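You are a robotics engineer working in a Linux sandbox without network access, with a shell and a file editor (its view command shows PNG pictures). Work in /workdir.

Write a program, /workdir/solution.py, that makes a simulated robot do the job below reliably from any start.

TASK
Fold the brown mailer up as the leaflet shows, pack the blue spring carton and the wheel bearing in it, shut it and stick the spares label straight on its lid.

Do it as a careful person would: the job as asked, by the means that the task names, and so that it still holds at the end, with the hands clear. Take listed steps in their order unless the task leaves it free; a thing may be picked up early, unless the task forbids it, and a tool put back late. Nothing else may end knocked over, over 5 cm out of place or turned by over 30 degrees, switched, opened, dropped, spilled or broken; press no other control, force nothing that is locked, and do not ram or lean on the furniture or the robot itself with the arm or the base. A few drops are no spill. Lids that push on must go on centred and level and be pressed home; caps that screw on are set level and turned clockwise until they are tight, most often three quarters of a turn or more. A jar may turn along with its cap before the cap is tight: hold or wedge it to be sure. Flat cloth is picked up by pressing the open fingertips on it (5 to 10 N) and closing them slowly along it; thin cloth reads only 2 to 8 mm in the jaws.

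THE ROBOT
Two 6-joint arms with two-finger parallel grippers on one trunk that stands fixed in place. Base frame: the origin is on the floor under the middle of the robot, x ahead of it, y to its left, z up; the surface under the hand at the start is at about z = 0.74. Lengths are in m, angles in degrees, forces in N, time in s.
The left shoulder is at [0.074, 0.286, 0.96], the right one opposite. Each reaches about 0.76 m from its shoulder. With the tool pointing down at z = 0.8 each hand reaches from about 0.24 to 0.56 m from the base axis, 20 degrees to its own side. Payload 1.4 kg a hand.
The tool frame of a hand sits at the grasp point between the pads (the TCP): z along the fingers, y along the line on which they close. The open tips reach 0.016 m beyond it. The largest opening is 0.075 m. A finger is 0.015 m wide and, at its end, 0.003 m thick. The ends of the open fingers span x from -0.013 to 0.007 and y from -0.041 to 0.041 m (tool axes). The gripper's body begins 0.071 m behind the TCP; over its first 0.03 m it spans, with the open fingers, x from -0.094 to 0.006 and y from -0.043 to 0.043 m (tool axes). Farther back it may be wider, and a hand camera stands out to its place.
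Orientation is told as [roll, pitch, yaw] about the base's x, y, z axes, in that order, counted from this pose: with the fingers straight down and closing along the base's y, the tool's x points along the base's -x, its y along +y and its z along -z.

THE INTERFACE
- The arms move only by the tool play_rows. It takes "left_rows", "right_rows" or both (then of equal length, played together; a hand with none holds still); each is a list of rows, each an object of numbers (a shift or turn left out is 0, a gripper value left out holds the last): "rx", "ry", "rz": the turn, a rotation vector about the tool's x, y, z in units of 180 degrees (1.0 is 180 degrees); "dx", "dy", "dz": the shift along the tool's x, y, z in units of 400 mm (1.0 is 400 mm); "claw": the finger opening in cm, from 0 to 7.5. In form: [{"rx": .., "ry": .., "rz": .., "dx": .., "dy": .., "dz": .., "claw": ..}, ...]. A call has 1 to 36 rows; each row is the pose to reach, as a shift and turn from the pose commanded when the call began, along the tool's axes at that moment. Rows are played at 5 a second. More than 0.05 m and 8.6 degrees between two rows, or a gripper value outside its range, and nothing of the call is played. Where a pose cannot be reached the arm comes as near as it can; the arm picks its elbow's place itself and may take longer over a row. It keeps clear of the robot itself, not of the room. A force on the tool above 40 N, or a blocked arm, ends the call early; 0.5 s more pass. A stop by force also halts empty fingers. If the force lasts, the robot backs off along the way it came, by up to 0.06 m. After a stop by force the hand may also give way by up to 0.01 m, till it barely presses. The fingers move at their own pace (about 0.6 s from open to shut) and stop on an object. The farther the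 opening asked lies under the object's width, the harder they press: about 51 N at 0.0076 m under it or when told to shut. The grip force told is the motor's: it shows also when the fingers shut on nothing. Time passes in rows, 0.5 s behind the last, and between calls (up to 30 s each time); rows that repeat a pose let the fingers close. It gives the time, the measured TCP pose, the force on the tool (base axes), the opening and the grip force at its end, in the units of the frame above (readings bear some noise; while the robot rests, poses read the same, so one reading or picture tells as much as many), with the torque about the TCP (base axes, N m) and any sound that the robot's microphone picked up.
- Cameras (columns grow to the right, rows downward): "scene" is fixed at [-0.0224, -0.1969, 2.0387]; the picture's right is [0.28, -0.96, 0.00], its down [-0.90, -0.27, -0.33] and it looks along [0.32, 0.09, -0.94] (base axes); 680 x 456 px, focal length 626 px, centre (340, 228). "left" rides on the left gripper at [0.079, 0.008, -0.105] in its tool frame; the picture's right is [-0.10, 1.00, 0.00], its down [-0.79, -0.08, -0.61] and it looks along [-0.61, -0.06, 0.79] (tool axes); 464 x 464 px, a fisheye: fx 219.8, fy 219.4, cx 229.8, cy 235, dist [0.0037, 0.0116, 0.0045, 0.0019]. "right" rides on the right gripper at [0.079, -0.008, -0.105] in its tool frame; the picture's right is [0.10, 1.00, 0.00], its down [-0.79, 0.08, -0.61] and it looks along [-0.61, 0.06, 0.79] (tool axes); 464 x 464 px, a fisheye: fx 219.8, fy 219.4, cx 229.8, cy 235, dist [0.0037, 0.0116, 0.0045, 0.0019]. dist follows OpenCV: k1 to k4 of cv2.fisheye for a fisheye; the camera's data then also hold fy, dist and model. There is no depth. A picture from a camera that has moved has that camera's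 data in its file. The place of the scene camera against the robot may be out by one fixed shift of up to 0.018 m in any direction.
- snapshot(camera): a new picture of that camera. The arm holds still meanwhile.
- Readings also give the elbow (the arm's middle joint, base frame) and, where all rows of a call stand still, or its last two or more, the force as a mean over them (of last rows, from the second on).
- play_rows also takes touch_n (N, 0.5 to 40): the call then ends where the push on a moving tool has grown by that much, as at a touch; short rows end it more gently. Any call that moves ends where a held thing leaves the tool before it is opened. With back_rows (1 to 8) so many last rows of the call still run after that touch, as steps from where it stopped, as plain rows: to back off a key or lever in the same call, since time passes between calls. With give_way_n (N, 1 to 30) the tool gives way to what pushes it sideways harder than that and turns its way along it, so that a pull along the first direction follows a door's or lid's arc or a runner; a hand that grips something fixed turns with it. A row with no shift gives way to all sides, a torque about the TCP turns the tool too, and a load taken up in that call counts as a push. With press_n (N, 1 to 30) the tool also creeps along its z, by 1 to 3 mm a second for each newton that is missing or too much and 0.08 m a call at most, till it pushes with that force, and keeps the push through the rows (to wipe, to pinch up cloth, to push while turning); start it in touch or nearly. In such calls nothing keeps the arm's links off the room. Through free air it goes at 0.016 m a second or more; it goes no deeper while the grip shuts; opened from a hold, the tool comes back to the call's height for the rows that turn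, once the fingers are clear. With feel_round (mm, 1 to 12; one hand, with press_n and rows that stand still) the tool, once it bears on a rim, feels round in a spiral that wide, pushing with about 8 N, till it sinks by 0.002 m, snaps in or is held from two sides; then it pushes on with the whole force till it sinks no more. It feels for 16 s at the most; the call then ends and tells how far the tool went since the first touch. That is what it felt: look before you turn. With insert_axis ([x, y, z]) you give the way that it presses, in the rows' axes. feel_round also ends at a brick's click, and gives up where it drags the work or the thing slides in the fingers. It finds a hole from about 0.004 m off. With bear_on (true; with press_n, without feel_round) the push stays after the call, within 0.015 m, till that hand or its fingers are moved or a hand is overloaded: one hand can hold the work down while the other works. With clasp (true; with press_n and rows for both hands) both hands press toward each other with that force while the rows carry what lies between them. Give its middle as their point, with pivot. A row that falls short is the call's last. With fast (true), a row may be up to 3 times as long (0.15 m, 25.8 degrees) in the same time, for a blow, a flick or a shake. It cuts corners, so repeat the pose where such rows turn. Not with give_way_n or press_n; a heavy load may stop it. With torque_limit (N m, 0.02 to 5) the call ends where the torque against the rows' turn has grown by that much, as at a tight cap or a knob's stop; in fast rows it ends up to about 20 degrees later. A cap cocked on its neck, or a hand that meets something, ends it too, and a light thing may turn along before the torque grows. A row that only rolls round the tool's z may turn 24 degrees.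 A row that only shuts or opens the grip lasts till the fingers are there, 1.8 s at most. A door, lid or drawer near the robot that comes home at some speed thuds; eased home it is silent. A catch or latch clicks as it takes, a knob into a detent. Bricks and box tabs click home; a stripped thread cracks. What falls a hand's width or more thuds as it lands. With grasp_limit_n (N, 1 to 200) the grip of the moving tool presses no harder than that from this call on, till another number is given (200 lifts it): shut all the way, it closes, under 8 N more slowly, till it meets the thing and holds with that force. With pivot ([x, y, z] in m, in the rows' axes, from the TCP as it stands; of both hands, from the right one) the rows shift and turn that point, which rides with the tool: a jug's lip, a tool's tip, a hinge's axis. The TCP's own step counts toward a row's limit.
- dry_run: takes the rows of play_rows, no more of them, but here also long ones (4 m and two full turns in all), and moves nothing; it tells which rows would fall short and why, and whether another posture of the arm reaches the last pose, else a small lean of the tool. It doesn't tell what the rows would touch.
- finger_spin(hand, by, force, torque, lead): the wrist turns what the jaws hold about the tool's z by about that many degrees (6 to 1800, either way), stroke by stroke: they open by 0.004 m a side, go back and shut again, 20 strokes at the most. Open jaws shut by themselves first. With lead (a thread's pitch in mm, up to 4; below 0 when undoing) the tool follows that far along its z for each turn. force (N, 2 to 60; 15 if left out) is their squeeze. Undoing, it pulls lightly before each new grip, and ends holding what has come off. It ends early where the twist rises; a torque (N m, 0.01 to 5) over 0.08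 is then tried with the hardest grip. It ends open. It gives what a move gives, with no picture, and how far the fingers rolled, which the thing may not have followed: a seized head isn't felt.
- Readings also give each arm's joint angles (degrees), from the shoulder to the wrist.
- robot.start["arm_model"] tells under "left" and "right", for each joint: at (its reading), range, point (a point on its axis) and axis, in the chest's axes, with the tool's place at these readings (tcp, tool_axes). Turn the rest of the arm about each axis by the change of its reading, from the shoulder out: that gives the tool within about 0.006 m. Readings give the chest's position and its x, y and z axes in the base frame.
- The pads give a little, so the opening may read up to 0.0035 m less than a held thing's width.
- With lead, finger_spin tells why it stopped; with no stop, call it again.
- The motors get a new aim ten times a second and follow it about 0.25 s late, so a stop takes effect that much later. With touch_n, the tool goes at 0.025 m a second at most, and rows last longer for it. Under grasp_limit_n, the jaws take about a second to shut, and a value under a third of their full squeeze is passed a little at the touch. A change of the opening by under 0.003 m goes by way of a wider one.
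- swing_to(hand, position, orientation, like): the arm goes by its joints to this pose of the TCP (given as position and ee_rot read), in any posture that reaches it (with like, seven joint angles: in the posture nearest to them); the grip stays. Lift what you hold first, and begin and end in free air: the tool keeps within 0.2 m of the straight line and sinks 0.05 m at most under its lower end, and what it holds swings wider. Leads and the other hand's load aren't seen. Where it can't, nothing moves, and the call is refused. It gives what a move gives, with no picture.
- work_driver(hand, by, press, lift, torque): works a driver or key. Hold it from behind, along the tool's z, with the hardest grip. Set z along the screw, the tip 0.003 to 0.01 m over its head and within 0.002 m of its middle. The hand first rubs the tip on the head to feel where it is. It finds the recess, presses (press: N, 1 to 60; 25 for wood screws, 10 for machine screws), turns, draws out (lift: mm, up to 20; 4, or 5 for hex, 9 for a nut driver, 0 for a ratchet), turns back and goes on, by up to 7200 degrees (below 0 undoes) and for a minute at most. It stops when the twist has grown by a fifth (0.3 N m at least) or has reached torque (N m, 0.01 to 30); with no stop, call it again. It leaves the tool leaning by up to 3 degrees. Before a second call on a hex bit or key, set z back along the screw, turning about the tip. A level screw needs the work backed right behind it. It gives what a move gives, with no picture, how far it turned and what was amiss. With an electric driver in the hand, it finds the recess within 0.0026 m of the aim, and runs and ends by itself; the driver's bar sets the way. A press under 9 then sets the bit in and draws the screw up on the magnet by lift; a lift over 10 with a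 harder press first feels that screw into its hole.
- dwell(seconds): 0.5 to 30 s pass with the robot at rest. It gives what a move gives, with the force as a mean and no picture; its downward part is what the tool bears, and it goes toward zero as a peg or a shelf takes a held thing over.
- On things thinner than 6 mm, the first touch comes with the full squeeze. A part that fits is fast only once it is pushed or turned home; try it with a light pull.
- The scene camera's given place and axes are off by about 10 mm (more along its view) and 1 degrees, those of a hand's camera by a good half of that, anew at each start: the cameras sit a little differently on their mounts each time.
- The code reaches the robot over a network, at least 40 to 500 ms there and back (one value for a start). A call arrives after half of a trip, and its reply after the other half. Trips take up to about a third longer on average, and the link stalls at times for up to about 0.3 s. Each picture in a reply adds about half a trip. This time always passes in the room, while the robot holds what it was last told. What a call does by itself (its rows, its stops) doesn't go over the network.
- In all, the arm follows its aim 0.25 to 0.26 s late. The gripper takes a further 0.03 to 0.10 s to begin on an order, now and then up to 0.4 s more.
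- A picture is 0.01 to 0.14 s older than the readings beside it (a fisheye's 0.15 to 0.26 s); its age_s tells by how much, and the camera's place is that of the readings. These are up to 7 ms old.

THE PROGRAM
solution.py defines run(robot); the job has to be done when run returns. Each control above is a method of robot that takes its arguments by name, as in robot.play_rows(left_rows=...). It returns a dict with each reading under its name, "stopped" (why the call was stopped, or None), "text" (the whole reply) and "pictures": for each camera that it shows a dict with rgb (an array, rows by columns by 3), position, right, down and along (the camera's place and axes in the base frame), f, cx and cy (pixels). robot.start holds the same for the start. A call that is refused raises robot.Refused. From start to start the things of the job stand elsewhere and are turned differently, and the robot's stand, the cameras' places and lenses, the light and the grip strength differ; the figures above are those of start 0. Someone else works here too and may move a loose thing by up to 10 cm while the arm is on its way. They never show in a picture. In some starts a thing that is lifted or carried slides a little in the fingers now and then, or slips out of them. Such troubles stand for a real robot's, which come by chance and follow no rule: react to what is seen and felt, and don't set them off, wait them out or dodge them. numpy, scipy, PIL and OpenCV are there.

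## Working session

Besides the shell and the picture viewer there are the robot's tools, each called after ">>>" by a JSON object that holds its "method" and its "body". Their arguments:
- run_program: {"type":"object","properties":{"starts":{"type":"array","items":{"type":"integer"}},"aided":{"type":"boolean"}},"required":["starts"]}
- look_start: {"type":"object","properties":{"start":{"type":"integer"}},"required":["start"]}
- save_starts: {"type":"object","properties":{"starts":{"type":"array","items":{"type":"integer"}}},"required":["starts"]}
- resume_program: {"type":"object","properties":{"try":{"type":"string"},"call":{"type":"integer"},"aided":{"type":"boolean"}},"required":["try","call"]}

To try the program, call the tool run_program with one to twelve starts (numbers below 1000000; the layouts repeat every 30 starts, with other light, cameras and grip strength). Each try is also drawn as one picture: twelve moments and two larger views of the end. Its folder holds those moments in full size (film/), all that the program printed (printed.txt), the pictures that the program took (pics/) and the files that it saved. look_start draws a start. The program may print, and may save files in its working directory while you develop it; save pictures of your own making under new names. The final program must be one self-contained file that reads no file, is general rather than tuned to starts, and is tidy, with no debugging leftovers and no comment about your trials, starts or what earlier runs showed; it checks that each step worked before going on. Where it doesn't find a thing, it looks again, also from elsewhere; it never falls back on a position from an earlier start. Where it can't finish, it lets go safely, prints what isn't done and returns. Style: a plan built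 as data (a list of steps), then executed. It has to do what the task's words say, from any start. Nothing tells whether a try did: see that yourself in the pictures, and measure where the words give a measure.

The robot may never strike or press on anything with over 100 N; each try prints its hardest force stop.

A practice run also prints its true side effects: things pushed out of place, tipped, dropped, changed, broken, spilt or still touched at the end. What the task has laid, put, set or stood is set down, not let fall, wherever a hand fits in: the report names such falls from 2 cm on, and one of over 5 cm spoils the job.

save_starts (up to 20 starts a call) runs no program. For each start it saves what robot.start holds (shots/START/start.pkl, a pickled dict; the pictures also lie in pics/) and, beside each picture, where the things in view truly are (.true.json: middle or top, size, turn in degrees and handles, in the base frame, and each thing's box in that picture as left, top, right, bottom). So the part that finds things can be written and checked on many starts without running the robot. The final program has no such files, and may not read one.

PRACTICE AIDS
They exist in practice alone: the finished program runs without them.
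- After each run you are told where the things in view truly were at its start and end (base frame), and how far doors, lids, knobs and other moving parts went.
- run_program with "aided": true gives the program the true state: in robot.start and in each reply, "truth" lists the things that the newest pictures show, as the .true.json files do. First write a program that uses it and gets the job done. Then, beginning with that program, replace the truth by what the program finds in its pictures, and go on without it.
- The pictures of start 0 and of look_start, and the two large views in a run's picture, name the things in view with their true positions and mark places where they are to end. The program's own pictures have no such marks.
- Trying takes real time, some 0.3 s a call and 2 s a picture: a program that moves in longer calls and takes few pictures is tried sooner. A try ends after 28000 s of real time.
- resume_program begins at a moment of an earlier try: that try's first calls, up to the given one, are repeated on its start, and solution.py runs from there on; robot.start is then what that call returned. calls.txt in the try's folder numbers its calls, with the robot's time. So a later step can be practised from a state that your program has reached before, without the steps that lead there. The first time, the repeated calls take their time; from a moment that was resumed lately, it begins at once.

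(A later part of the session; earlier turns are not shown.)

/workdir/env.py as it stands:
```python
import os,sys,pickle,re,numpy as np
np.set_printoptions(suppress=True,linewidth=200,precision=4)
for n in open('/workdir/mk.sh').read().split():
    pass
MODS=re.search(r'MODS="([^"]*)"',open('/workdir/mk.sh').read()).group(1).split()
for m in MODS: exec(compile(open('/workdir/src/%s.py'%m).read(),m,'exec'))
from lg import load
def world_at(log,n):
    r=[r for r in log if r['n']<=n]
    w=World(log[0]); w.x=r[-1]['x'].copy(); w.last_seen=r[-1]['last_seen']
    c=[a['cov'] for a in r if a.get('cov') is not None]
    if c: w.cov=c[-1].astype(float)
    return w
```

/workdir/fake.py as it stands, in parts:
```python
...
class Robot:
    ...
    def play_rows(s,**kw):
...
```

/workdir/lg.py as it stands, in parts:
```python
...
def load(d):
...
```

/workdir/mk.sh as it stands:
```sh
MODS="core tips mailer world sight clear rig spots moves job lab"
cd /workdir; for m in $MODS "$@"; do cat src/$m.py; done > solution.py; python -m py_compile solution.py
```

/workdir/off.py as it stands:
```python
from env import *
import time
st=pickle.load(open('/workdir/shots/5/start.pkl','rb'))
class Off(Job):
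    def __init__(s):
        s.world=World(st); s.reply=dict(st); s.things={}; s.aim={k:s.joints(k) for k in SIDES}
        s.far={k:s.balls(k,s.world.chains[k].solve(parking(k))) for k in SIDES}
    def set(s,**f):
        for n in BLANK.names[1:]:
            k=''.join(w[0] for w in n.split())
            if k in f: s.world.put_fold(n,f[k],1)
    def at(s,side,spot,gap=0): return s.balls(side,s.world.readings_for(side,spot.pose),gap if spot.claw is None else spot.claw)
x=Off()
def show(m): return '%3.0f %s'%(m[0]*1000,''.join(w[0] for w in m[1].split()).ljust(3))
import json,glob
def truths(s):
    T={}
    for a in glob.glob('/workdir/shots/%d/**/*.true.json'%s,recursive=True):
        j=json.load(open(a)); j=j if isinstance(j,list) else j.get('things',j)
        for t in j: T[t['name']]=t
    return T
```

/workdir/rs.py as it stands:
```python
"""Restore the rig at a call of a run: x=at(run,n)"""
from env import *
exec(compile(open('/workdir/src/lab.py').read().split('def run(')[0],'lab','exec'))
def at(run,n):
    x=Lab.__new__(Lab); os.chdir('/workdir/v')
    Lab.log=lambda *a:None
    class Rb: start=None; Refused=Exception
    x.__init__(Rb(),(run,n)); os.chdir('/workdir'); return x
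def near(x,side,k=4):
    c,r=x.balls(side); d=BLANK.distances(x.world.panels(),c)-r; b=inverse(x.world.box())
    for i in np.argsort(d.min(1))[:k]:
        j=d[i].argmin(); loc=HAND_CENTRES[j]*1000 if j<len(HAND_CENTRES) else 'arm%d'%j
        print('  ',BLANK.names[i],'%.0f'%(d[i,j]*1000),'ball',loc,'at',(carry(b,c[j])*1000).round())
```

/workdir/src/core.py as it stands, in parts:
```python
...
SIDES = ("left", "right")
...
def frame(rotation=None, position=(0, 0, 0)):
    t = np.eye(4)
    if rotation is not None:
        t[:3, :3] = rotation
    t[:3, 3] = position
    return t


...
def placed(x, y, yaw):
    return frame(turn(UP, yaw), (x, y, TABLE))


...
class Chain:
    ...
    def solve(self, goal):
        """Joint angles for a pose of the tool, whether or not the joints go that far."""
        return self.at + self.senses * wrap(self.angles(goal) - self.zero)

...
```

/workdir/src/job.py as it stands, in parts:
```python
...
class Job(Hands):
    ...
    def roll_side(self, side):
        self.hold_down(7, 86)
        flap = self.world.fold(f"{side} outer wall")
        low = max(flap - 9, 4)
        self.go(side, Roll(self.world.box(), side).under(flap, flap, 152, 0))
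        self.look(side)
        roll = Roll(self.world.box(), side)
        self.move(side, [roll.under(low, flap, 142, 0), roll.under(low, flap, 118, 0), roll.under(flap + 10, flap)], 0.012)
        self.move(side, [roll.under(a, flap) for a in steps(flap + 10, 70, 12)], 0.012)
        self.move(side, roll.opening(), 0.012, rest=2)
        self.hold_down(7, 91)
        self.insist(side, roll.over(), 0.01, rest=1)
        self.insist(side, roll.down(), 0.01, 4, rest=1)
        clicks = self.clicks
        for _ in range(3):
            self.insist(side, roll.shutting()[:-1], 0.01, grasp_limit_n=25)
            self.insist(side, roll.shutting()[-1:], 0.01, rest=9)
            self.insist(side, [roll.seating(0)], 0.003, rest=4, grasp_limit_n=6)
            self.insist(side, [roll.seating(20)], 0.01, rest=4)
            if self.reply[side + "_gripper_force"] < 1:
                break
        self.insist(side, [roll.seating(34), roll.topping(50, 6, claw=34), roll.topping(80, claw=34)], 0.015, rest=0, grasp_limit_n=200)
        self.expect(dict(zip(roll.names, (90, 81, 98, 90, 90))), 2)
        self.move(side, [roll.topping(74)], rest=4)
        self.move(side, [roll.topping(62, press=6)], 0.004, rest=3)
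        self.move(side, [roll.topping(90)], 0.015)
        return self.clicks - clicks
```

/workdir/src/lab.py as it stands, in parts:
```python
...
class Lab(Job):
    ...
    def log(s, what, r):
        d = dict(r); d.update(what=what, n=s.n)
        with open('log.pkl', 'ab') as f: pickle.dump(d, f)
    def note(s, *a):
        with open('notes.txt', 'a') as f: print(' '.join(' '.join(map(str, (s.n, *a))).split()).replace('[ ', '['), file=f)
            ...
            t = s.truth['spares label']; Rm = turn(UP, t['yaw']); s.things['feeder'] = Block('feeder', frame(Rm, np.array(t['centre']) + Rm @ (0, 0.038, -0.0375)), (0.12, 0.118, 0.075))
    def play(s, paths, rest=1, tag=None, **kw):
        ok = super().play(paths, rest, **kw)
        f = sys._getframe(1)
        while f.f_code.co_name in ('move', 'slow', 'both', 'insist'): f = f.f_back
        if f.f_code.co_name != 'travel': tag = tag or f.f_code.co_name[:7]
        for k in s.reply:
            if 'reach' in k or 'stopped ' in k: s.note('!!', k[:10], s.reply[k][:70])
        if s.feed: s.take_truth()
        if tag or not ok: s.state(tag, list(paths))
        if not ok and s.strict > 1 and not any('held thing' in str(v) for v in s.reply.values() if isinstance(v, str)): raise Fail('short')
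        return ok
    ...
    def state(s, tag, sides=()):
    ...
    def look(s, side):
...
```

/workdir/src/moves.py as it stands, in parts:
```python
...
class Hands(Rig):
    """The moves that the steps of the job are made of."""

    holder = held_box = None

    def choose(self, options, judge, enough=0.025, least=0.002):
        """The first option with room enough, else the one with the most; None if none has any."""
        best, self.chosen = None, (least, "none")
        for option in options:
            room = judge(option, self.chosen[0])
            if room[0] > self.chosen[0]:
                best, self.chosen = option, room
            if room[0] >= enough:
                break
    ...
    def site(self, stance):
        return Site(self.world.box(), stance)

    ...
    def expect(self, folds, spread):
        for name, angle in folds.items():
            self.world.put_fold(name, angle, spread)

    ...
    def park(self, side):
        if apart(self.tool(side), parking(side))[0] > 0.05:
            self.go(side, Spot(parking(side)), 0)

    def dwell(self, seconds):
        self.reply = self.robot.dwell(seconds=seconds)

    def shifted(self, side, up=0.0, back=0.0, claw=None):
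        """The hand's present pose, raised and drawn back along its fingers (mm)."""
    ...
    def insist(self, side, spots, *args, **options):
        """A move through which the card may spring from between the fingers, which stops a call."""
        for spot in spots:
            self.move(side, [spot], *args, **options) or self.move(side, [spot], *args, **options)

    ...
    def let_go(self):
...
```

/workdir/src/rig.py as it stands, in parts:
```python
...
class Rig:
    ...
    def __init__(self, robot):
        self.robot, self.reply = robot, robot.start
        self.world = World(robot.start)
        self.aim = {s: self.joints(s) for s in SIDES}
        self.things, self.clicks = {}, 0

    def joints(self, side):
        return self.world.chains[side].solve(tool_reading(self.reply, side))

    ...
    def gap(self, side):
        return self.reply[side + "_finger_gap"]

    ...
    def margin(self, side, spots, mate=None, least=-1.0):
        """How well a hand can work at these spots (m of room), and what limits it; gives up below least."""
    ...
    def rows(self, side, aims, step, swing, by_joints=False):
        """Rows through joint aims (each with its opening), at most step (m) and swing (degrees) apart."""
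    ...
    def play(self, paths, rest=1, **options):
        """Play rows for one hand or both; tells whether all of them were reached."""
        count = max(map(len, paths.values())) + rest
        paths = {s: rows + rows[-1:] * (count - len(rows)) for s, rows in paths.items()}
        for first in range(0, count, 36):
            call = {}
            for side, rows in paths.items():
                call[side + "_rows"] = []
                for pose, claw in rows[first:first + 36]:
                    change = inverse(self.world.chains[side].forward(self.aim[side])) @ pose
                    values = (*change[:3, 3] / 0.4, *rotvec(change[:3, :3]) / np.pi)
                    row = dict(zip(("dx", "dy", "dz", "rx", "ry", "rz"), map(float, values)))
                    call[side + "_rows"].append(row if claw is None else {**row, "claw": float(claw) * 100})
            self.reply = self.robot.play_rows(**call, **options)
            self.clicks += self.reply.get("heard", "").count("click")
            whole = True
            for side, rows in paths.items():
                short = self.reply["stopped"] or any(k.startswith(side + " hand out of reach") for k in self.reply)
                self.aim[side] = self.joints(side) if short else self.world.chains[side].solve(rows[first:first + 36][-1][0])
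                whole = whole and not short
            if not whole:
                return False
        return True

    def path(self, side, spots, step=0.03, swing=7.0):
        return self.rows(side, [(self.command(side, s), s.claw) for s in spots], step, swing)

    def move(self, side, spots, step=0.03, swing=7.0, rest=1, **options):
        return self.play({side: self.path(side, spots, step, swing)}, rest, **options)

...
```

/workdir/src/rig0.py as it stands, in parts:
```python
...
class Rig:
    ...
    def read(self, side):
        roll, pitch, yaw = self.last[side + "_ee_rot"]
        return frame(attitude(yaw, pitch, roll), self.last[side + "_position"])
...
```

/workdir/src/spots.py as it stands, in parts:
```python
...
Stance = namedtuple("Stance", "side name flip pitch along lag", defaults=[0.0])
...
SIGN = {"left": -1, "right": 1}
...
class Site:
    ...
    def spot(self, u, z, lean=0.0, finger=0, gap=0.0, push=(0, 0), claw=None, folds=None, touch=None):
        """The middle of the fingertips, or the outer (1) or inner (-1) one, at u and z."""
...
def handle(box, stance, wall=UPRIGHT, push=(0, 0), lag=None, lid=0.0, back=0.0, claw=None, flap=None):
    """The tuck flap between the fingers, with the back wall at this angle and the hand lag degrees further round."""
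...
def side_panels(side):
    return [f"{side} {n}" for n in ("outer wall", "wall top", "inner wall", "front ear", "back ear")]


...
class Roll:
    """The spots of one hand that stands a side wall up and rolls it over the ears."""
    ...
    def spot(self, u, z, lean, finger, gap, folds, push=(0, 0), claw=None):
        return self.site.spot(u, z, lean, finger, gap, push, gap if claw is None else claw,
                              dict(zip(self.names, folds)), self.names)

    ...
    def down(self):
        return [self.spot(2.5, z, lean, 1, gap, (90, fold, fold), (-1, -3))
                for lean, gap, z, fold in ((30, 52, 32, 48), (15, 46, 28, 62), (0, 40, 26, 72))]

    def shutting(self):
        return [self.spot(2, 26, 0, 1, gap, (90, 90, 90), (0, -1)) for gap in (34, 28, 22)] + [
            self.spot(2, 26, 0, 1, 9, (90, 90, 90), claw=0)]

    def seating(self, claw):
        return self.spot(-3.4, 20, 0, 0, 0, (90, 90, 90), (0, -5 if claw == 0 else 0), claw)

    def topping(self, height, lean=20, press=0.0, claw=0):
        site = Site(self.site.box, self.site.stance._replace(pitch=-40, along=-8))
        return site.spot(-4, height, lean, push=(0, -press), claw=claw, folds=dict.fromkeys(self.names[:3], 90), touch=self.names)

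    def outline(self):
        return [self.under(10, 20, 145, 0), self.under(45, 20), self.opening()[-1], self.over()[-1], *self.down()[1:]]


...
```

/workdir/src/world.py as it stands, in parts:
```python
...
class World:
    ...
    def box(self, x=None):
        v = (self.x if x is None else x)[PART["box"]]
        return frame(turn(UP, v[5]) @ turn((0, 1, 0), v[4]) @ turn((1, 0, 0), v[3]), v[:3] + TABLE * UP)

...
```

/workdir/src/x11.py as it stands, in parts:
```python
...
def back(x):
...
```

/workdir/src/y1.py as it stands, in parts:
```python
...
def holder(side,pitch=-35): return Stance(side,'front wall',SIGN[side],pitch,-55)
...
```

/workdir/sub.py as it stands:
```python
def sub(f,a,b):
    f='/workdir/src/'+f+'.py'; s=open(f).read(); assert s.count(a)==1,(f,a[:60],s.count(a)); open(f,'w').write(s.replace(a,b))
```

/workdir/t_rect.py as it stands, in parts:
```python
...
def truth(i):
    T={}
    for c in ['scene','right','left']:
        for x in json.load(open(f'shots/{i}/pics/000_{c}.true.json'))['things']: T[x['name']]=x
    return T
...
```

```bash
cd /workdir && cut -c1-250 runs/032_start5/notes.txt | tail -n +12
```

```text
149 roll_si R[76 -2 27]g38/1F[-1 2 1] rbe=94 riw=41
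150 roll_si R[81 0 26]g32/1F[-5 5 0] riw=50
151 roll_si R[84 0 24]g28/2F[6 -3 0] rfe=92 riw=55
152 roll_si R[85 -1 24]g23/10F[-1 1 1] rbe=92 riw=62
153 roll_si R[88 0 26]g17/22F[0 0 0] rfe=91 rwt=80 riw=86
154 roll_si R[88 -1 23]g18/8F[0 -1 7] rwt=82
155 roll_si R[87 -1 21]g21/5F[2 -1 1] rbe=90 rwt=87 riw=77
156 roll_si R[80 -1 25]g34/0F[2 0 0] row=88 rwt=82 riw=67
157 roll_si R[84 0 24]g26/1F[-4 4 1] row=90 rwt=86 riw=71
158 roll_si R[87 0 23]g23/4F[4 -3 1] rbe=91 riw=77
159 roll_si R[89 -1 25]g13/21F[0 1 1] rwt=72 riw=100 box 421 200 -84
160 roll_si R[91 -2 22]g9/8F[-1 0 7] rbe=90 rwt=75 riw=106
161 roll_si R[90 -1 18]g20/0F[0 0 0] rwt=80 riw=100
162 roll_si R[91 -1 18]g35/0F[0 0 0]
163 roll_si R[93 -10 43]g35/0F[-4 4 0]
164 roll_si R[92 -10 73]g35/0F[-4 4 -1]
165 roll_si R[90 -10 71]g0/36F[-1 0 0]
166 roll_si R[94 -16 61]g0/36F[2 -3 10] click, click
167 roll_si R[92 -12 82]g0/36F[1 0 0]
167 LATCH 2
168 look s 125 211
168 side1
168 chose place_for (0.42 0.04 -88) 12 left lid wing
169 hold_do L[-35 37 195]g2/50F[0 -2 0] tf=44 box 427 201 -84
170 let_go L[-33 3 233]g56/0F[0 1 0] l=1 tf=31
173 look r 120 234 [-2 1 -1]
174 take_wa R[90 -26 28]g40/0F[1 -2 0]
175 take_wa R[93 -25 29]g9/30F[0 0 1] rwt=81 box 425 205 -83
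176 shift_b R[95 -28 30]g9/30F[-1 1 2] box 426 45 -88
177 hold_do R[94 -29 29]g9/30F[-1 0 6]
178 look s 188 228
180 look l 93 249 [-1 0 -1]
181 sweep L[-123 -85 28]g0/39F[0 -2 0] lfe=-2
182 sweep L[-79 -32 32]g0/38F[-1 2 1] lfe=116
183 sweep L[-62 -45 28]g0/39F[-1 2 0] lfe=162 box 426 42 -88
184 sweep L[-109 -26 31]g0/38F[1 1 1] lfe=91
185 sweep L[-118 -34 80]g0/38F[1 0 -2]
187 look l 52 123 [2 0 0]
188 sweep L[-126 63 27]g0/38F[0 2 -1] lfe=89
189 sweep L[-76 24 29]g0/38F[-1 1 0] lfe=91 lbe=120
190 sweep L[-59 44 30]g0/39F[-1 -2 0] lbe=171
191 sweep L[-108 24 33]g0/39F[0 -3 2] lbe=97
192 sweep L[-121 13 78]g0/38F[0 1 -1]
193 chose crease_side 14 22 front wall
194 crease_ R[54 -28 149]g9/30F[3 -2 1] box 414 84 -75 tilt44
195 crease_ R[92 -30 31]g9/29F[0 0 2] box 432 40 -88
196 hold_do R[92 -32 29]g9/30F[-1 2 7] low=19
197 look s 188 238
198 hold_do R[91 -30 29]g9/29F[0 0 6]
200 look l 76 190 [-1 1 -1]
201 roll_si L[-189 6 49]g0/39F[-1 0 -1] low=30 lwt=4 liw=3
202 roll_si L[-133 2 98]g0/38F[-1 0 -1] low=63 lwt=7 liw=6
203 roll_si L[-112 0 79]g60/0F[0 0 2] low=90
204 hold_do R[91 -31 28]g9/29F[0 1 6]
205 roll_si L[-101 -2 75]g60/0F[-2 -1 0] lfe=93 lwt=13 liw=10
206 roll_si L[-90 -2 67]g60/0F[-4 -3 3] lwt=33 liw=13 box 431 37 -89
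207 roll_si L[-79 -3 53]g60/0F[-3 1 3] lwt=63
208 roll_si L[-71 -4 42]g52/0F[0 0 1] lwt=91 liw=10
209 roll_si L[-70 -3 36]g46/1F[-1 -1 3] lbe=95 lwt=98 liw=20
210 roll_si L[-72 -2 27]g40/1F[0 0 3] liw=40
211 roll_si L[-78 -1 26]g32/1F[1 0 1] lbe=94 liw=48
212 !! stopped in the held thing left the tool; the commanded pose is now the measured o
212 roll_si L[-81 -1 28]g31/2F[4 2 0] lfe=91 liw=53
213 roll_si L[-82 -1 27]g28/1F[1 -1 2]
214 !! stopped in the held thing left the tool; the commanded pose is now the measured o
214 roll_si L[-84 -1 29]g23/2F[0 0 0] lfe=89 lbe=89 lwt=87 liw=73 box 431 34 -89
215 roll_si L[-86 -2 28]g22/1F[0 0 0]
216 roll_si L[-88 0 29]g17/24F[1 0 2] lwt=80 liw=86
217 roll_si L[-89 -1 28]g17/8F[-1 -3 10] lwt=82
218 roll_si L[-87 -2 24]g20/1F[-1 -2 2] lwt=87 liw=78 box 431 36 -89
219 roll_si L[-87 -2 24]g34/0F[0 -2 1] low=88 lwt=84 liw=71
220 roll_si L[-87 -8 51]g34/0F[3 3 -1] low=83 lwt=68 liw=57
221 roll_si L[-91 -12 79]g34/0F[0 2 1] low=52 lwt=57 liw=49
222 roll_si L[-90 -10 77]g0/35F[0 0 1]
223 roll_si L[-96 -19 61]g0/36F[-2 -4 12] low=48 lwt=65 liw=54
224 roll_si L[-93 -11 88]g0/35F[0 0 0] lwt=57 liw=49
224 LATCH 0
226 hold_do R[95 -29 53]g9/30F[0 0 -1] box 453 50 -89 tilt6
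227 let_go R[95 -64 100]g36/0F[-1 1 -1] box 457 51 -92
229 look s 181 204
229 side2
230 look s 179 204
```

```bash
cd /workdir && cat > t_a.py <<'E'
import pickle
for run,a,b,s in (('027_start5',124,128,'left'),('032_start5',210,216,'right')):
  f=open('/workdir/runs/%s/log.pkl'%run,'rb')
  while True:
    try: d=pickle.load(f)
    except EOFError: break
    if a<=d['n']<=b and d['what'] not in('snapshot','start'): print(d['n'],d[s+'_position'],d.get(s+'_mean force',d[s+'_contact_force']),str(d['stopped'])[:150])
E
python t_a.py
```

```text
125 [0.4477, 0.2423, 0.9436] [0.66, -0.26, 5.93] None
126 [0.45, 0.2404, 0.9488] [0.52, 0.34, 6.27] stopped (right hand): the force on the tool passed its limit at 40 N (the readings are from after the stop); the commanded pose is now the measured on
127 [0.4494, 0.2405, 0.9478] [-0.19, -0.11, -0.18] None
128 [0.4493, 0.2405, 0.9477] [-0.3, -0.25, -0.04] None
210 [0.3936, -0.036, 0.7931] [0.6, 0.4, 6.7] None
211 [0.3936, -0.0361, 0.7931] [-0.2, -0.2, 6.9] None
212 [0.3973, -0.0374, 0.7964] [1.1, 0.4, 0.0] stopped in row 2 (left hand): the held thing left the tool; the commanded pose is now the measured one
213 [0.3967, -0.0376, 0.7957] [0.5, -0.3, 0.1] None
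214 [0.3967, -0.0396, 0.7954] [0.5, -0.4, 0.7] stopped in row 2 (left hand): the held thing left the tool; the commanded pose is now the measured one
215 [0.3965, -0.0392, 0.7953] [0.2, 0.4, 1.1] None
216 [0.3965, -0.0393, 0.7953] [0.4, -0.26, 0.03] None
```

```bash
cd /workdir
python - <<'E'
from sub import sub
s=open('src/rig.py').read()
a=s.index('            self.reply = self.robot.play_rows(**call'); b=s.index('    def path(self')
s=s[:a]+'''            aims = {s: self.world.chains[s].solve(rows[first:first + 36][-1][0]) for s, rows in paths.items()}
            if not self.heed(self.robot.play_rows(**call, **options), aims):
                return False
        return True

    def heed(self, reply, aims):
        """Take in a reply. A stop makes both hands forget their aims, so the one that stood still gets its own back."""
        still = {s: q for s, q in self.aim.items() if s not in aims}
        short = [s for s in SIDES if reply["stopped"] or any(k.startswith(s + " hand out of reach") for k in reply)]
        self.reply, self.clicks = reply, self.clicks + reply.get("heard", "").count("click")
        self.aim.update({**aims, **{s: self.joints(s) for s in short}})
        if reply["stopped"] and len(still) == 1 and self.holder and self.holder.side in still:
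            self.play({s: self.rows(s, [(q, None)], 0.02, 5) for s, q in still.items()}, 0)
        return not short

    def dwell(self, seconds):
        self.heed(self.robot.dwell(seconds=seconds), {})

'''+s[b:]
open('src/rig.py','w').write(s)
sub('rig','''        self.things, self.clicks = {}, 0
''','''        self.things, self.clicks = {}, 0
        self.holder = self.held_box = None
''')
sub('moves','''    holder = held_box = None

''','')
sub('moves','''    def dwell(self, seconds):
        self.reply = self.robot.dwell(seconds=seconds)

''','')
sub('spots','''        return [self.spot(2, 26, 0, 1, gap, (90, 90, 90), (0, -1)) for gap in (34, 28, 22)] + [
            self.spot(2, 26, 0, 1, 9, (90, 90, 90), claw=0)]''','''        return [self.spot(2, 21, 0, 1, gap, (90, 90, 90), (0, -1)) for gap in (34, 27, 21)] + [
            self.spot(2, 21, 0, 1, 9, (90, 90, 90), claw=0)]''')
sub('spots','self.spot(-3.4, 20, 0, 0, 0,','self.spot(-3.4, 16, 0, 0, 0,')
sub('spots','(0, 40, 26, 72)','(0, 40, 23, 72)')
sub('job','''            self.insist(side, roll.shutting()[:-1], 0.01, grasp_limit_n=25)
            self.insist(side, roll.shutting()[-1:], 0.01, rest=9)
            self.insist(side, [roll.seating(0)], 0.003, rest=4, grasp_limit_n=6)
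            self.insist(side, [roll.seating(20)], 0.01, rest=4)
            if self.reply[side + "_gripper_force"] < 1:
                break
''','''            self.insist(side, roll.shutting()[:-1], 0.01, grasp_limit_n=45)
            self.insist(side, roll.shutting()[-1:], 0.01, rest=9)
            self.insist(side, [roll.seating(0)], 0.003, rest=4, grasp_limit_n=6)
            if self.gap(side) < 0.0115:
                self.insist(side, [roll.seating(17)], 0.01, rest=4)
                if self.reply[side + "_gripper_force"] < 0.7:
                    break
''')
sub('lab','''    def play(s, paths, rest=1, tag=None, **kw):
        ok = super().play(paths, rest, **kw)
''','''    def heed(s, r, aims):
        for k in r:
            if 'reach' in k or 'stopped ' in k: s.note('!!', k[:10], r[k][:60])
        if r['stopped']: s.why = r['stopped']
        return super().heed(r, aims)
    def play(s, paths, rest=1, tag=None, **kw):
        s.why = ''; ok = super().play(paths, rest, **kw)
''')
sub('lab','''        for k in s.reply:
            if 'reach' in k or 'stopped ' in k: s.note('!!', k[:10], s.reply[k][:70])
''','')
sub('lab','''not any('held thing' in str(v) for v in s.reply.values() if isinstance(v, str))''',"""'held thing' not in s.why""")
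sub('lab',"s.why = ''; ok =","s.why = s.why if sys._getframe(1).f_code.co_name == 'heed' else ''; ok =")
E
cat > src/y2.py <<'E'
def job(x):
    x.strict=2; x.note('LATCH',x.roll_side(L)); x.park(L); x.let_go(); x.park(R); x.look('scene'); x.state('side2')
RESUME=lambda s:('032_start5',197)
E
sh mk.sh y2
```

```text
(no output)
```

>>> {"method": "resume_program", "body": {"try": "032_start5", "call": 197, "aided": true}}

```text
start 5: the program ran to its end; ended at 616 s after 33 calls; force stops 0; side effects: none; picture: runs/033_start5/film.png
truly, at the start (base frame, m): brown mailer middle [0.385, 0.005, 0.741], turned 9.0 degrees; blue spring carton middle [0.534, 0.252, 0.749], turned 119.0 degrees; brown mailer inside top [0.384, 0.008, 0.743], turned 9.0 degrees; wheel bearing middle [0.501, 0.423, 0.748], turned -44.0 degrees; spares label middle [0.414, -0.232, 0.815], turned -107.0 degrees; brown mailer left front ear middle [0.285, -0.097, 0.741], turned to -0.0 degrees (shut 90.0, open 0.0); brown mailer left outer wall middle [0.263, -0.015, 0.741], turned to -0.0 degrees (shut 90.0, open 0.0); brown mailer left wall top middle [0.231, -0.02, 0.741], turned to -0.0 degrees (shut 90.0, open 0.0); brown mailer left inner wall middle [0.199, -0.025, 0.741], turned to -0.0 degrees (shut 90.0, open 0.0); brown mailer front wall middle [0.398, -0.08, 0.741], turned to 0.0 degrees (shut 90.0, open 0.0); brown mailer left back ear middle [0.258, 0.07, 0.741], turned to 0.0 degrees (shut 90.0, open 0.0); label feeder middle [0.45, -0.243, 0.777], turned -107.0 degrees; brown mailer back wall middle [0.371, 0.09, 0.741], turned to -0.0 degrees (shut 90.0, open 0.0); brown mailer tuck flap middle [0.345, 0.253, 0.741], turned to -0.0 degrees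 (shut 90.0, open 0.0); brown mailer right front ear middle [0.511, -0.061, 0.741], turned to -0.0 degrees (shut 90.0, open 0.0); brown mailer left lid wing middle [0.255, 0.157, 0.741], turned to 0.0 degrees (shut 90.0, open 0.0)
truly, at the end (base frame, m): brown mailer middle [0.431, 0.034, 0.741], turned -90.0 degrees; blue spring carton middle [0.313, 0.497, 0.749], turned -120.0 degrees; brown mailer inside top [0.435, 0.034, 0.743], turned -90.0 degrees; wheel bearing middle [0.303, 0.593, 0.748], turned 60.0 degrees; spares label middle [0.414, -0.232, 0.815], turned -107.0 degrees; label feeder middle [0.45, -0.243, 0.777], turned -107.0 degrees; brown mailer left lid wing middle [0.492, 0.138, 0.856], turned to 0.2 degrees (shut 90.0, open 0.0); brown mailer left wall top middle [0.43, 0.124, 0.801], turned to 79.3 degrees (shut 90.0, open 0.0); brown mailer left front ear middle [0.396, 0.124, 0.771], turned to 89.5 degrees (shut 90.0, open 0.0); brown mailer left outer wall middle [0.43, 0.127, 0.771], turned to 89.6 degrees (shut 90.0, open 0.0); brown mailer left inner wall middle [0.43, 0.12, 0.773], turned to 99.8 degrees (shut 90.0, open 0.0); brown mailer left back ear middle [0.463, 0.124, 0.771], turned to 89.5 degrees (shut 90.0, open 0.0)
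truly, parts that move: brown mailer left front ear turns from 90 (shut) to 0 (open) degrees: -0 at the start, -7.2 to 162.4 on the way, 89.5 at the end; brown mailer left outer wall turns from 90 (shut) to 0 (open) degrees: -0 at the start, -0 to 90.6 on the way, 89.6 at the end; brown mailer left wall top turns from 90 (shut) to 0 (open) degrees: -0 at the start, -0 to 98.3 on the way, 79.3 at the end; brown mailer left inner wall turns from 90 (shut) to 0 (open) degrees: -0 at the start, -0 to 110.5 on the way, 99.8 at the end; brown mailer front wall turns from 90 (shut) to 0 (open) degrees: 0 at the start, 0 to 86.6 on the way, 86.1 at the end; brown mailer left back ear turns from 90 (shut) to 0 (open) degrees: 0 at the start, -1.2 to 171.2 on the way, 89.5 at the end; brown mailer back wall turns from 90 (shut) to 0 (open) degrees: -0 at the start, -0 to 87.6 on the way, 86.5 at the end; brown mailer tuck flap turns from 90 (shut) to 0 (open) degrees: -0 at the start, -0 to 46.5 on the way, 30.6 at the end
```

```bash
cd /workdir && cut -c1-250 runs/033_start5/notes.txt | tail -n +10
```

```text
208 roll_si L[-71 -3 42]g52/0F[-1 0 1] lwt=91 liw=10
209 roll_si L[-71 -3 35]g46/2F[-1 -2 3] lwt=98 liw=20 box 430 37 -89
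210 roll_si L[-73 -1 25]g40/1F[-3 -3 5] lbe=94 liw=40
211 roll_si L[-79 1 25]g34/0F[0 0 1] liw=48
212 roll_si L[-82 1 25]g27/1F[1 0 2] liw=56
213 !! stopped in the held thing left the tool; the commanded pose is now the
214 heed R[92 -30 28]g9/30F[0 1 6] lfe=90 lbe=90 lwt=89 liw=73 box 432 34 -89
214 roll_si L[-84 4 28]g21/1F[1 0 0]
215 roll_si L[-84 2 27]g21/1F[1 0 2]
216 roll_si L[-91 1 28]g8/50F[0 0 3] lwt=70 liw=110
217 roll_si L[-91 0 26]g9/9F[0 -1 9] lwt=78 liw=103
218 roll_si L[-94 -6 17]g17/0F[0 0 0] lwt=79 liw=100
219 roll_si L[-94 -6 17]g34/0F[0 0 0]
220 roll_si L[-95 -13 47]g34/0F[2 3 -1]
221 roll_si L[-93 -14 79]g34/0F[0 -2 0]
222 roll_si L[-92 -13 77]g0/36F[0 0 1]
223 roll_si L[-110 -44 36]g0/36F[0 -1 0]
224 roll_si L[-94 -15 87]g0/36F[0 1 0]
224 LATCH 0
226 hold_do R[91 -29 30]g9/30F[0 0 -1]
227 let_go R[88 -71 70]g36/0F[-1 2 -1] riw=98
229 look s 173 198
229 side2
230 look s 173 199
```

```bash
cd /workdir && python - <<'E'
from sub import sub
s=open('src/spots.py').read()
a=s.index('    def topping(self'); b=s.index('    def outline(self')
s=s[:a]+'''    def leaving(self):
        spots = [self.spot(u, z, lean, 0, 34, (90, 90, 90)) for u, z, lean in ((-3, 18, 0), (-3, 50, 7), (-6, 82, 22))]
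        for spot, forward in zip(spots, (0, 0.012, 0.012)):
            spot.pose = frame(None, -forward * self.site.box[:3, 1]) @ spot.pose
        return spots

    def topping(self, height, press=0.0):
        """The side of the shut fingers across the top of the wall."""
        return self.spot(-21, 60 + height, 52, 0, 0, (90, 90, 90), (0, -press))

'''+s[b:]
open('src/spots.py','w').write(s)
s=open('src/job.py').read()
a=s.index('        self.insist(side, [roll.seating(34)')
s=s[:a]+'''        self.insist(side, roll.leaving(), 0.015, rest=0, grasp_limit_n=200)
        self.expect(dict(zip(roll.names, (90, 81, 98, 90, 90))), 2)
        self.click_home(side, roll, clicks)
        return self.clicks - clicks

    def click_home(self, side, roll, clicks):
        self.move(side, [roll.topping(20), roll.topping(12)], 0.02, rest=3)
        for press in (7, 12):
            self.move(side, [roll.topping(0), roll.topping(0, press)], 0.005, rest=3)
            if self.clicks >= clicks + 2:
                break
        self.move(side, [roll.topping(0), roll.topping(30)], 0.015)
'''
open('src/job.py','w').write(s)
E
cat > src/y2.py <<'E'
def job(x):
    x.strict=2; x.expect(dict(zip(side_panels(L), (90, 81, 98, 90, 90))), 2); x.click_home(L,Roll(x.world.box(),L),0); x.park(L); x.let_go(); x.park(R); x.look('scene'); x.state('side2')
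RESUME=lambda s:('033_start5',221)
E
sh mk.sh y2
```

```text
(no output)
```

>>> {"method": "resume_program", "body": {"try": "033_start5", "call": 221, "aided": true}}

```text
start 5: the program ran to its end; ended at 617 s after 9 calls; force stops 0; side effects: none; picture: runs/034_start5/film.png
truly, at the start (base frame, m): brown mailer middle [0.385, 0.005, 0.741], turned 9.0 degrees; blue spring carton middle [0.534, 0.252, 0.749], turned 119.0 degrees; brown mailer inside top [0.384, 0.008, 0.743], turned 9.0 degrees; wheel bearing middle [0.501, 0.423, 0.748], turned -44.0 degrees; spares label middle [0.414, -0.232, 0.815], turned -107.0 degrees; brown mailer left front ear middle [0.285, -0.097, 0.741], turned to -0.0 degrees (shut 90.0, open 0.0); brown mailer left outer wall middle [0.263, -0.015, 0.741], turned to -0.0 degrees (shut 90.0, open 0.0); brown mailer left wall top middle [0.231, -0.02, 0.741], turned to -0.0 degrees (shut 90.0, open 0.0); brown mailer left inner wall middle [0.199, -0.025, 0.741], turned to -0.0 degrees (shut 90.0, open 0.0); brown mailer front wall middle [0.398, -0.08, 0.741], turned to 0.0 degrees (shut 90.0, open 0.0); brown mailer left back ear middle [0.258, 0.07, 0.741], turned to 0.0 degrees (shut 90.0, open 0.0); label feeder middle [0.45, -0.243, 0.777], turned -107.0 degrees; brown mailer back wall middle [0.371, 0.09, 0.741], turned to -0.0 degrees (shut 90.0, open 0.0); brown mailer tuck flap middle [0.345, 0.253, 0.741], turned to -0.0 degrees (shut 90.0, open 0.0); brown mailer right front ear middle [0.511, -0.061, 0.741], turned to -0.0 degrees (shut 90.0, open 0.0); brown mailer left lid wing middle [0.255, 0.157, 0.741], turned to 0.0 degrees (shut 90.0, open 0.0)
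truly, at the end (base frame, m): brown mailer middle [0.429, 0.035, 0.741], turned -89.0 degrees; blue spring carton middle [0.313, 0.497, 0.749], turned -120.0 degrees; brown mailer inside top [0.433, 0.035, 0.743], turned -89.0 degrees; wheel bearing middle [0.303, 0.593, 0.748], turned 60.0 degrees; spares label middle [0.414, -0.232, 0.815], turned -107.0 degrees; label feeder middle [0.45, -0.243, 0.777], turned -107.0 degrees; brown mailer left lid wing middle [0.49, 0.14, 0.856], turned to 0.2 degrees (shut 90.0, open 0.0); brown mailer left wall top middle [0.428, 0.126, 0.801], turned to 80.6 degrees (shut 90.0, open 0.0); brown mailer left outer wall middle [0.428, 0.129, 0.771], turned to 89.6 degrees (shut 90.0, open 0.0); brown mailer left inner wall middle [0.428, 0.122, 0.773], turned to 98.6 degrees (shut 90.0, open 0.0); brown mailer left back ear middle [0.461, 0.126, 0.771], turned to 89.5 degrees (shut 90.0, open 0.0)
truly, parts that move: brown mailer left front ear turns from 90 (shut) to 0 (open) degrees: -0 at the start, -0 to 93.4 on the way, 89.5 at the end; brown mailer left outer wall turns from 90 (shut) to 0 (open) degrees: -0 at the start, -0 to 90.6 on the way, 89.6 at the end; brown mailer left wall top turns from 90 (shut) to 0 (open) degrees: -0 at the start, -0 to 98.3 on the way, 80.6 at the end; brown mailer left inner wall turns from 90 (shut) to 0 (open) degrees: -0 at the start, -0 to 110.5 on the way, 98.6 at the end; brown mailer front wall turns from 90 (shut) to 0 (open) degrees: 0 at the start, 0 to 86.2 on the way, 86.1 at the end; brown mailer left back ear turns from 90 (shut) to 0 (open) degrees: 0 at the start, 0 to 96.2 on the way, 89.5 at the end; brown mailer back wall turns from 90 (shut) to 0 (open) degrees: -0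 at the start, -0 to 86.8 on the way, 86.5 at the end; brown mailer tuck flap turns from 90 (shut) to 0 (open) degrees: -0 at the start, -0 to 30.7 on the way, 30.6 at the end
```

```bash
cd /workdir && cut -c1-250 runs/034_start5/notes.txt; ls runs/034_start5/film | tail -1
```

```text
222 click_h L[-71 -2 72]g0/35F[0 0 1] fw=86 bw=87 tf=31 lfe=90 lbe=90 low=90 lwt=79 liw=100 rfe=90 rbe=90 row=90 rwt=81 riw=99 box 432 33 -89
223 click_h L[-73 -4 56]g0/36F[1 1 6] click, click
224 click_h L[-72 -4 86]g0/36F[-1 0 -1]
226 hold_do R[92 -29 30]g9/30F[0 1 0] box 431 36 -89
227 let_go R[90 -70 71]g36/0F[-1 2 -2]
229 look s 175 198
229 side2
230 look s 175 199
11_617s.png
```

View /workdir/runs/034_start5/film/11_617s.png

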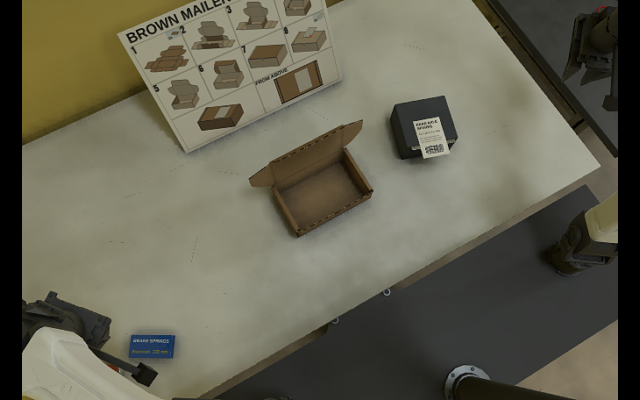

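```bash
cd /workdir
python -c "
from rs import *
x=at('034_start5',229); print(x.truth.get('brown mailer inside'))
f=open('runs/032_start5/log.pkl','rb'); T={}
while True:
    try: d=pickle.load(f)
    except EOFError: break
    for t in d.get('truth',[]): T[t['name']]=t
for k in ('lid','tuck flap','left lid wing','front wall','back wall'): print(T['brown mailer '+k])
"
```

```text
{'name': 'brown mailer inside', 'top': [0.433, 0.035, 0.743], 'size': [0.142, 0.086], 'yaw': -89.0}
{'name': 'brown mailer lid', 'centre': [0.519, 0.049, 0.855], 'moves': 'turns', 'axis': [-0.03, -1.0, 0.0], 'pivot': [0.517, 0.049, 0.8], 'now': 0.8, 'shut_open': [90.0, 0.0]}
{'name': 'brown mailer tuck flap', 'centre': [0.509, 0.049, 0.933], 'handles': [[0.5, 0.05, 0.949]], 'moves': 'turns', 'axis': [-0.03, -1.0, 0.0], 'pivot': [0.521, 0.049, 0.91], 'now': 30.6, 'shut_open': [90.0, 0.0]}
{'name': 'brown mailer left lid wing', 'centre': [0.522, 0.153, 0.856], 'handles': [[0.523, 0.173, 0.868]], 'moves': 'turns', 'axis': [0.04, 0.0, 1.0], 'pivot': [0.521, 0.131, 0.854], 'now': 0.2, 'shut_open': [90.0, 0.0]}
{'name': 'brown mailer front wall', 'centre': [0.399, 0.052, 0.771], 'moves': 'turns', 'axis': [0.03, 1.0, 0.0], 'pivot': [0.401, 0.052, 0.741], 'now': 86.2, 'shut_open': [90.0, 0.0]}
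{'name': 'brown mailer back wall', 'centre': [0.516, 0.049, 0.771], 'moves': 'turns', 'axis': [-0.03, -1.0, 0.0], 'pivot': [0.514, 0.049, 0.741], 'now': 87.0, 'shut_open': [90.0, 0.0]}
```

```bash
cd /workdir
cat > t_a.py <<'E'
from off import *
x.set(fw=86,bw=86.5,tf=31,l=1,rfe=90,rbe=90,row=90,rwt=81,riw=99,lfe=90,lbe=90,low=90,lwt=81,liw=99)
for p in [(.43,.04,-89),(.43,.0,-89),(.40,.04,-89)]:
  box=placed(*p)
  for side in (R,L):
    for pitch,al in ((45,50),(55,55),(62,58),(70,58)):
      for way in (1,-1):
        st=Stance(side,'tuck flap',SIGN[side]*way,way*pitch,way*al,45)
        o=[x.margin(side,[handle(box,st,87,(0,-4),lag)]) for lag in (31,55,80,104)]
        if min(o)[0]>-0.02: print(side[0],p,st[2:5],*map(show,o))
E
python t_a.py
```

```text
r (0.43, 0.04, -89) (1, 62, 58)  17 j6   30 j6   25 rlw -11 j4 
r (0.43, 0.04, -89) (1, 70, 58)  10 j6   24 rlw  15 rlw   2 j4 
l (0.43, 0.04, -89) (-1, 70, 58)  19 j5   21 j5   15 llw -12 j4 
r (0.43, 0.0, -89) (1, 62, 58)  32 j6   34 rlw  25 rlw -16 j4 
r (0.43, 0.0, -89) (1, 70, 58)  23 j5   24 rlw  15 rlw  -4 j4 
l (0.43, 0.0, -89) (-1, 62, 58)  26 j6   34 llw  25 llw -18 j4 
l (0.43, 0.0, -89) (-1, 70, 58)  20 j6   24 llw  15 llw  -6 j4 
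r (0.4, 0.04, -89) (1, 70, 58)   7 j6   24 rlw  15 rlw  -9 j4 
```

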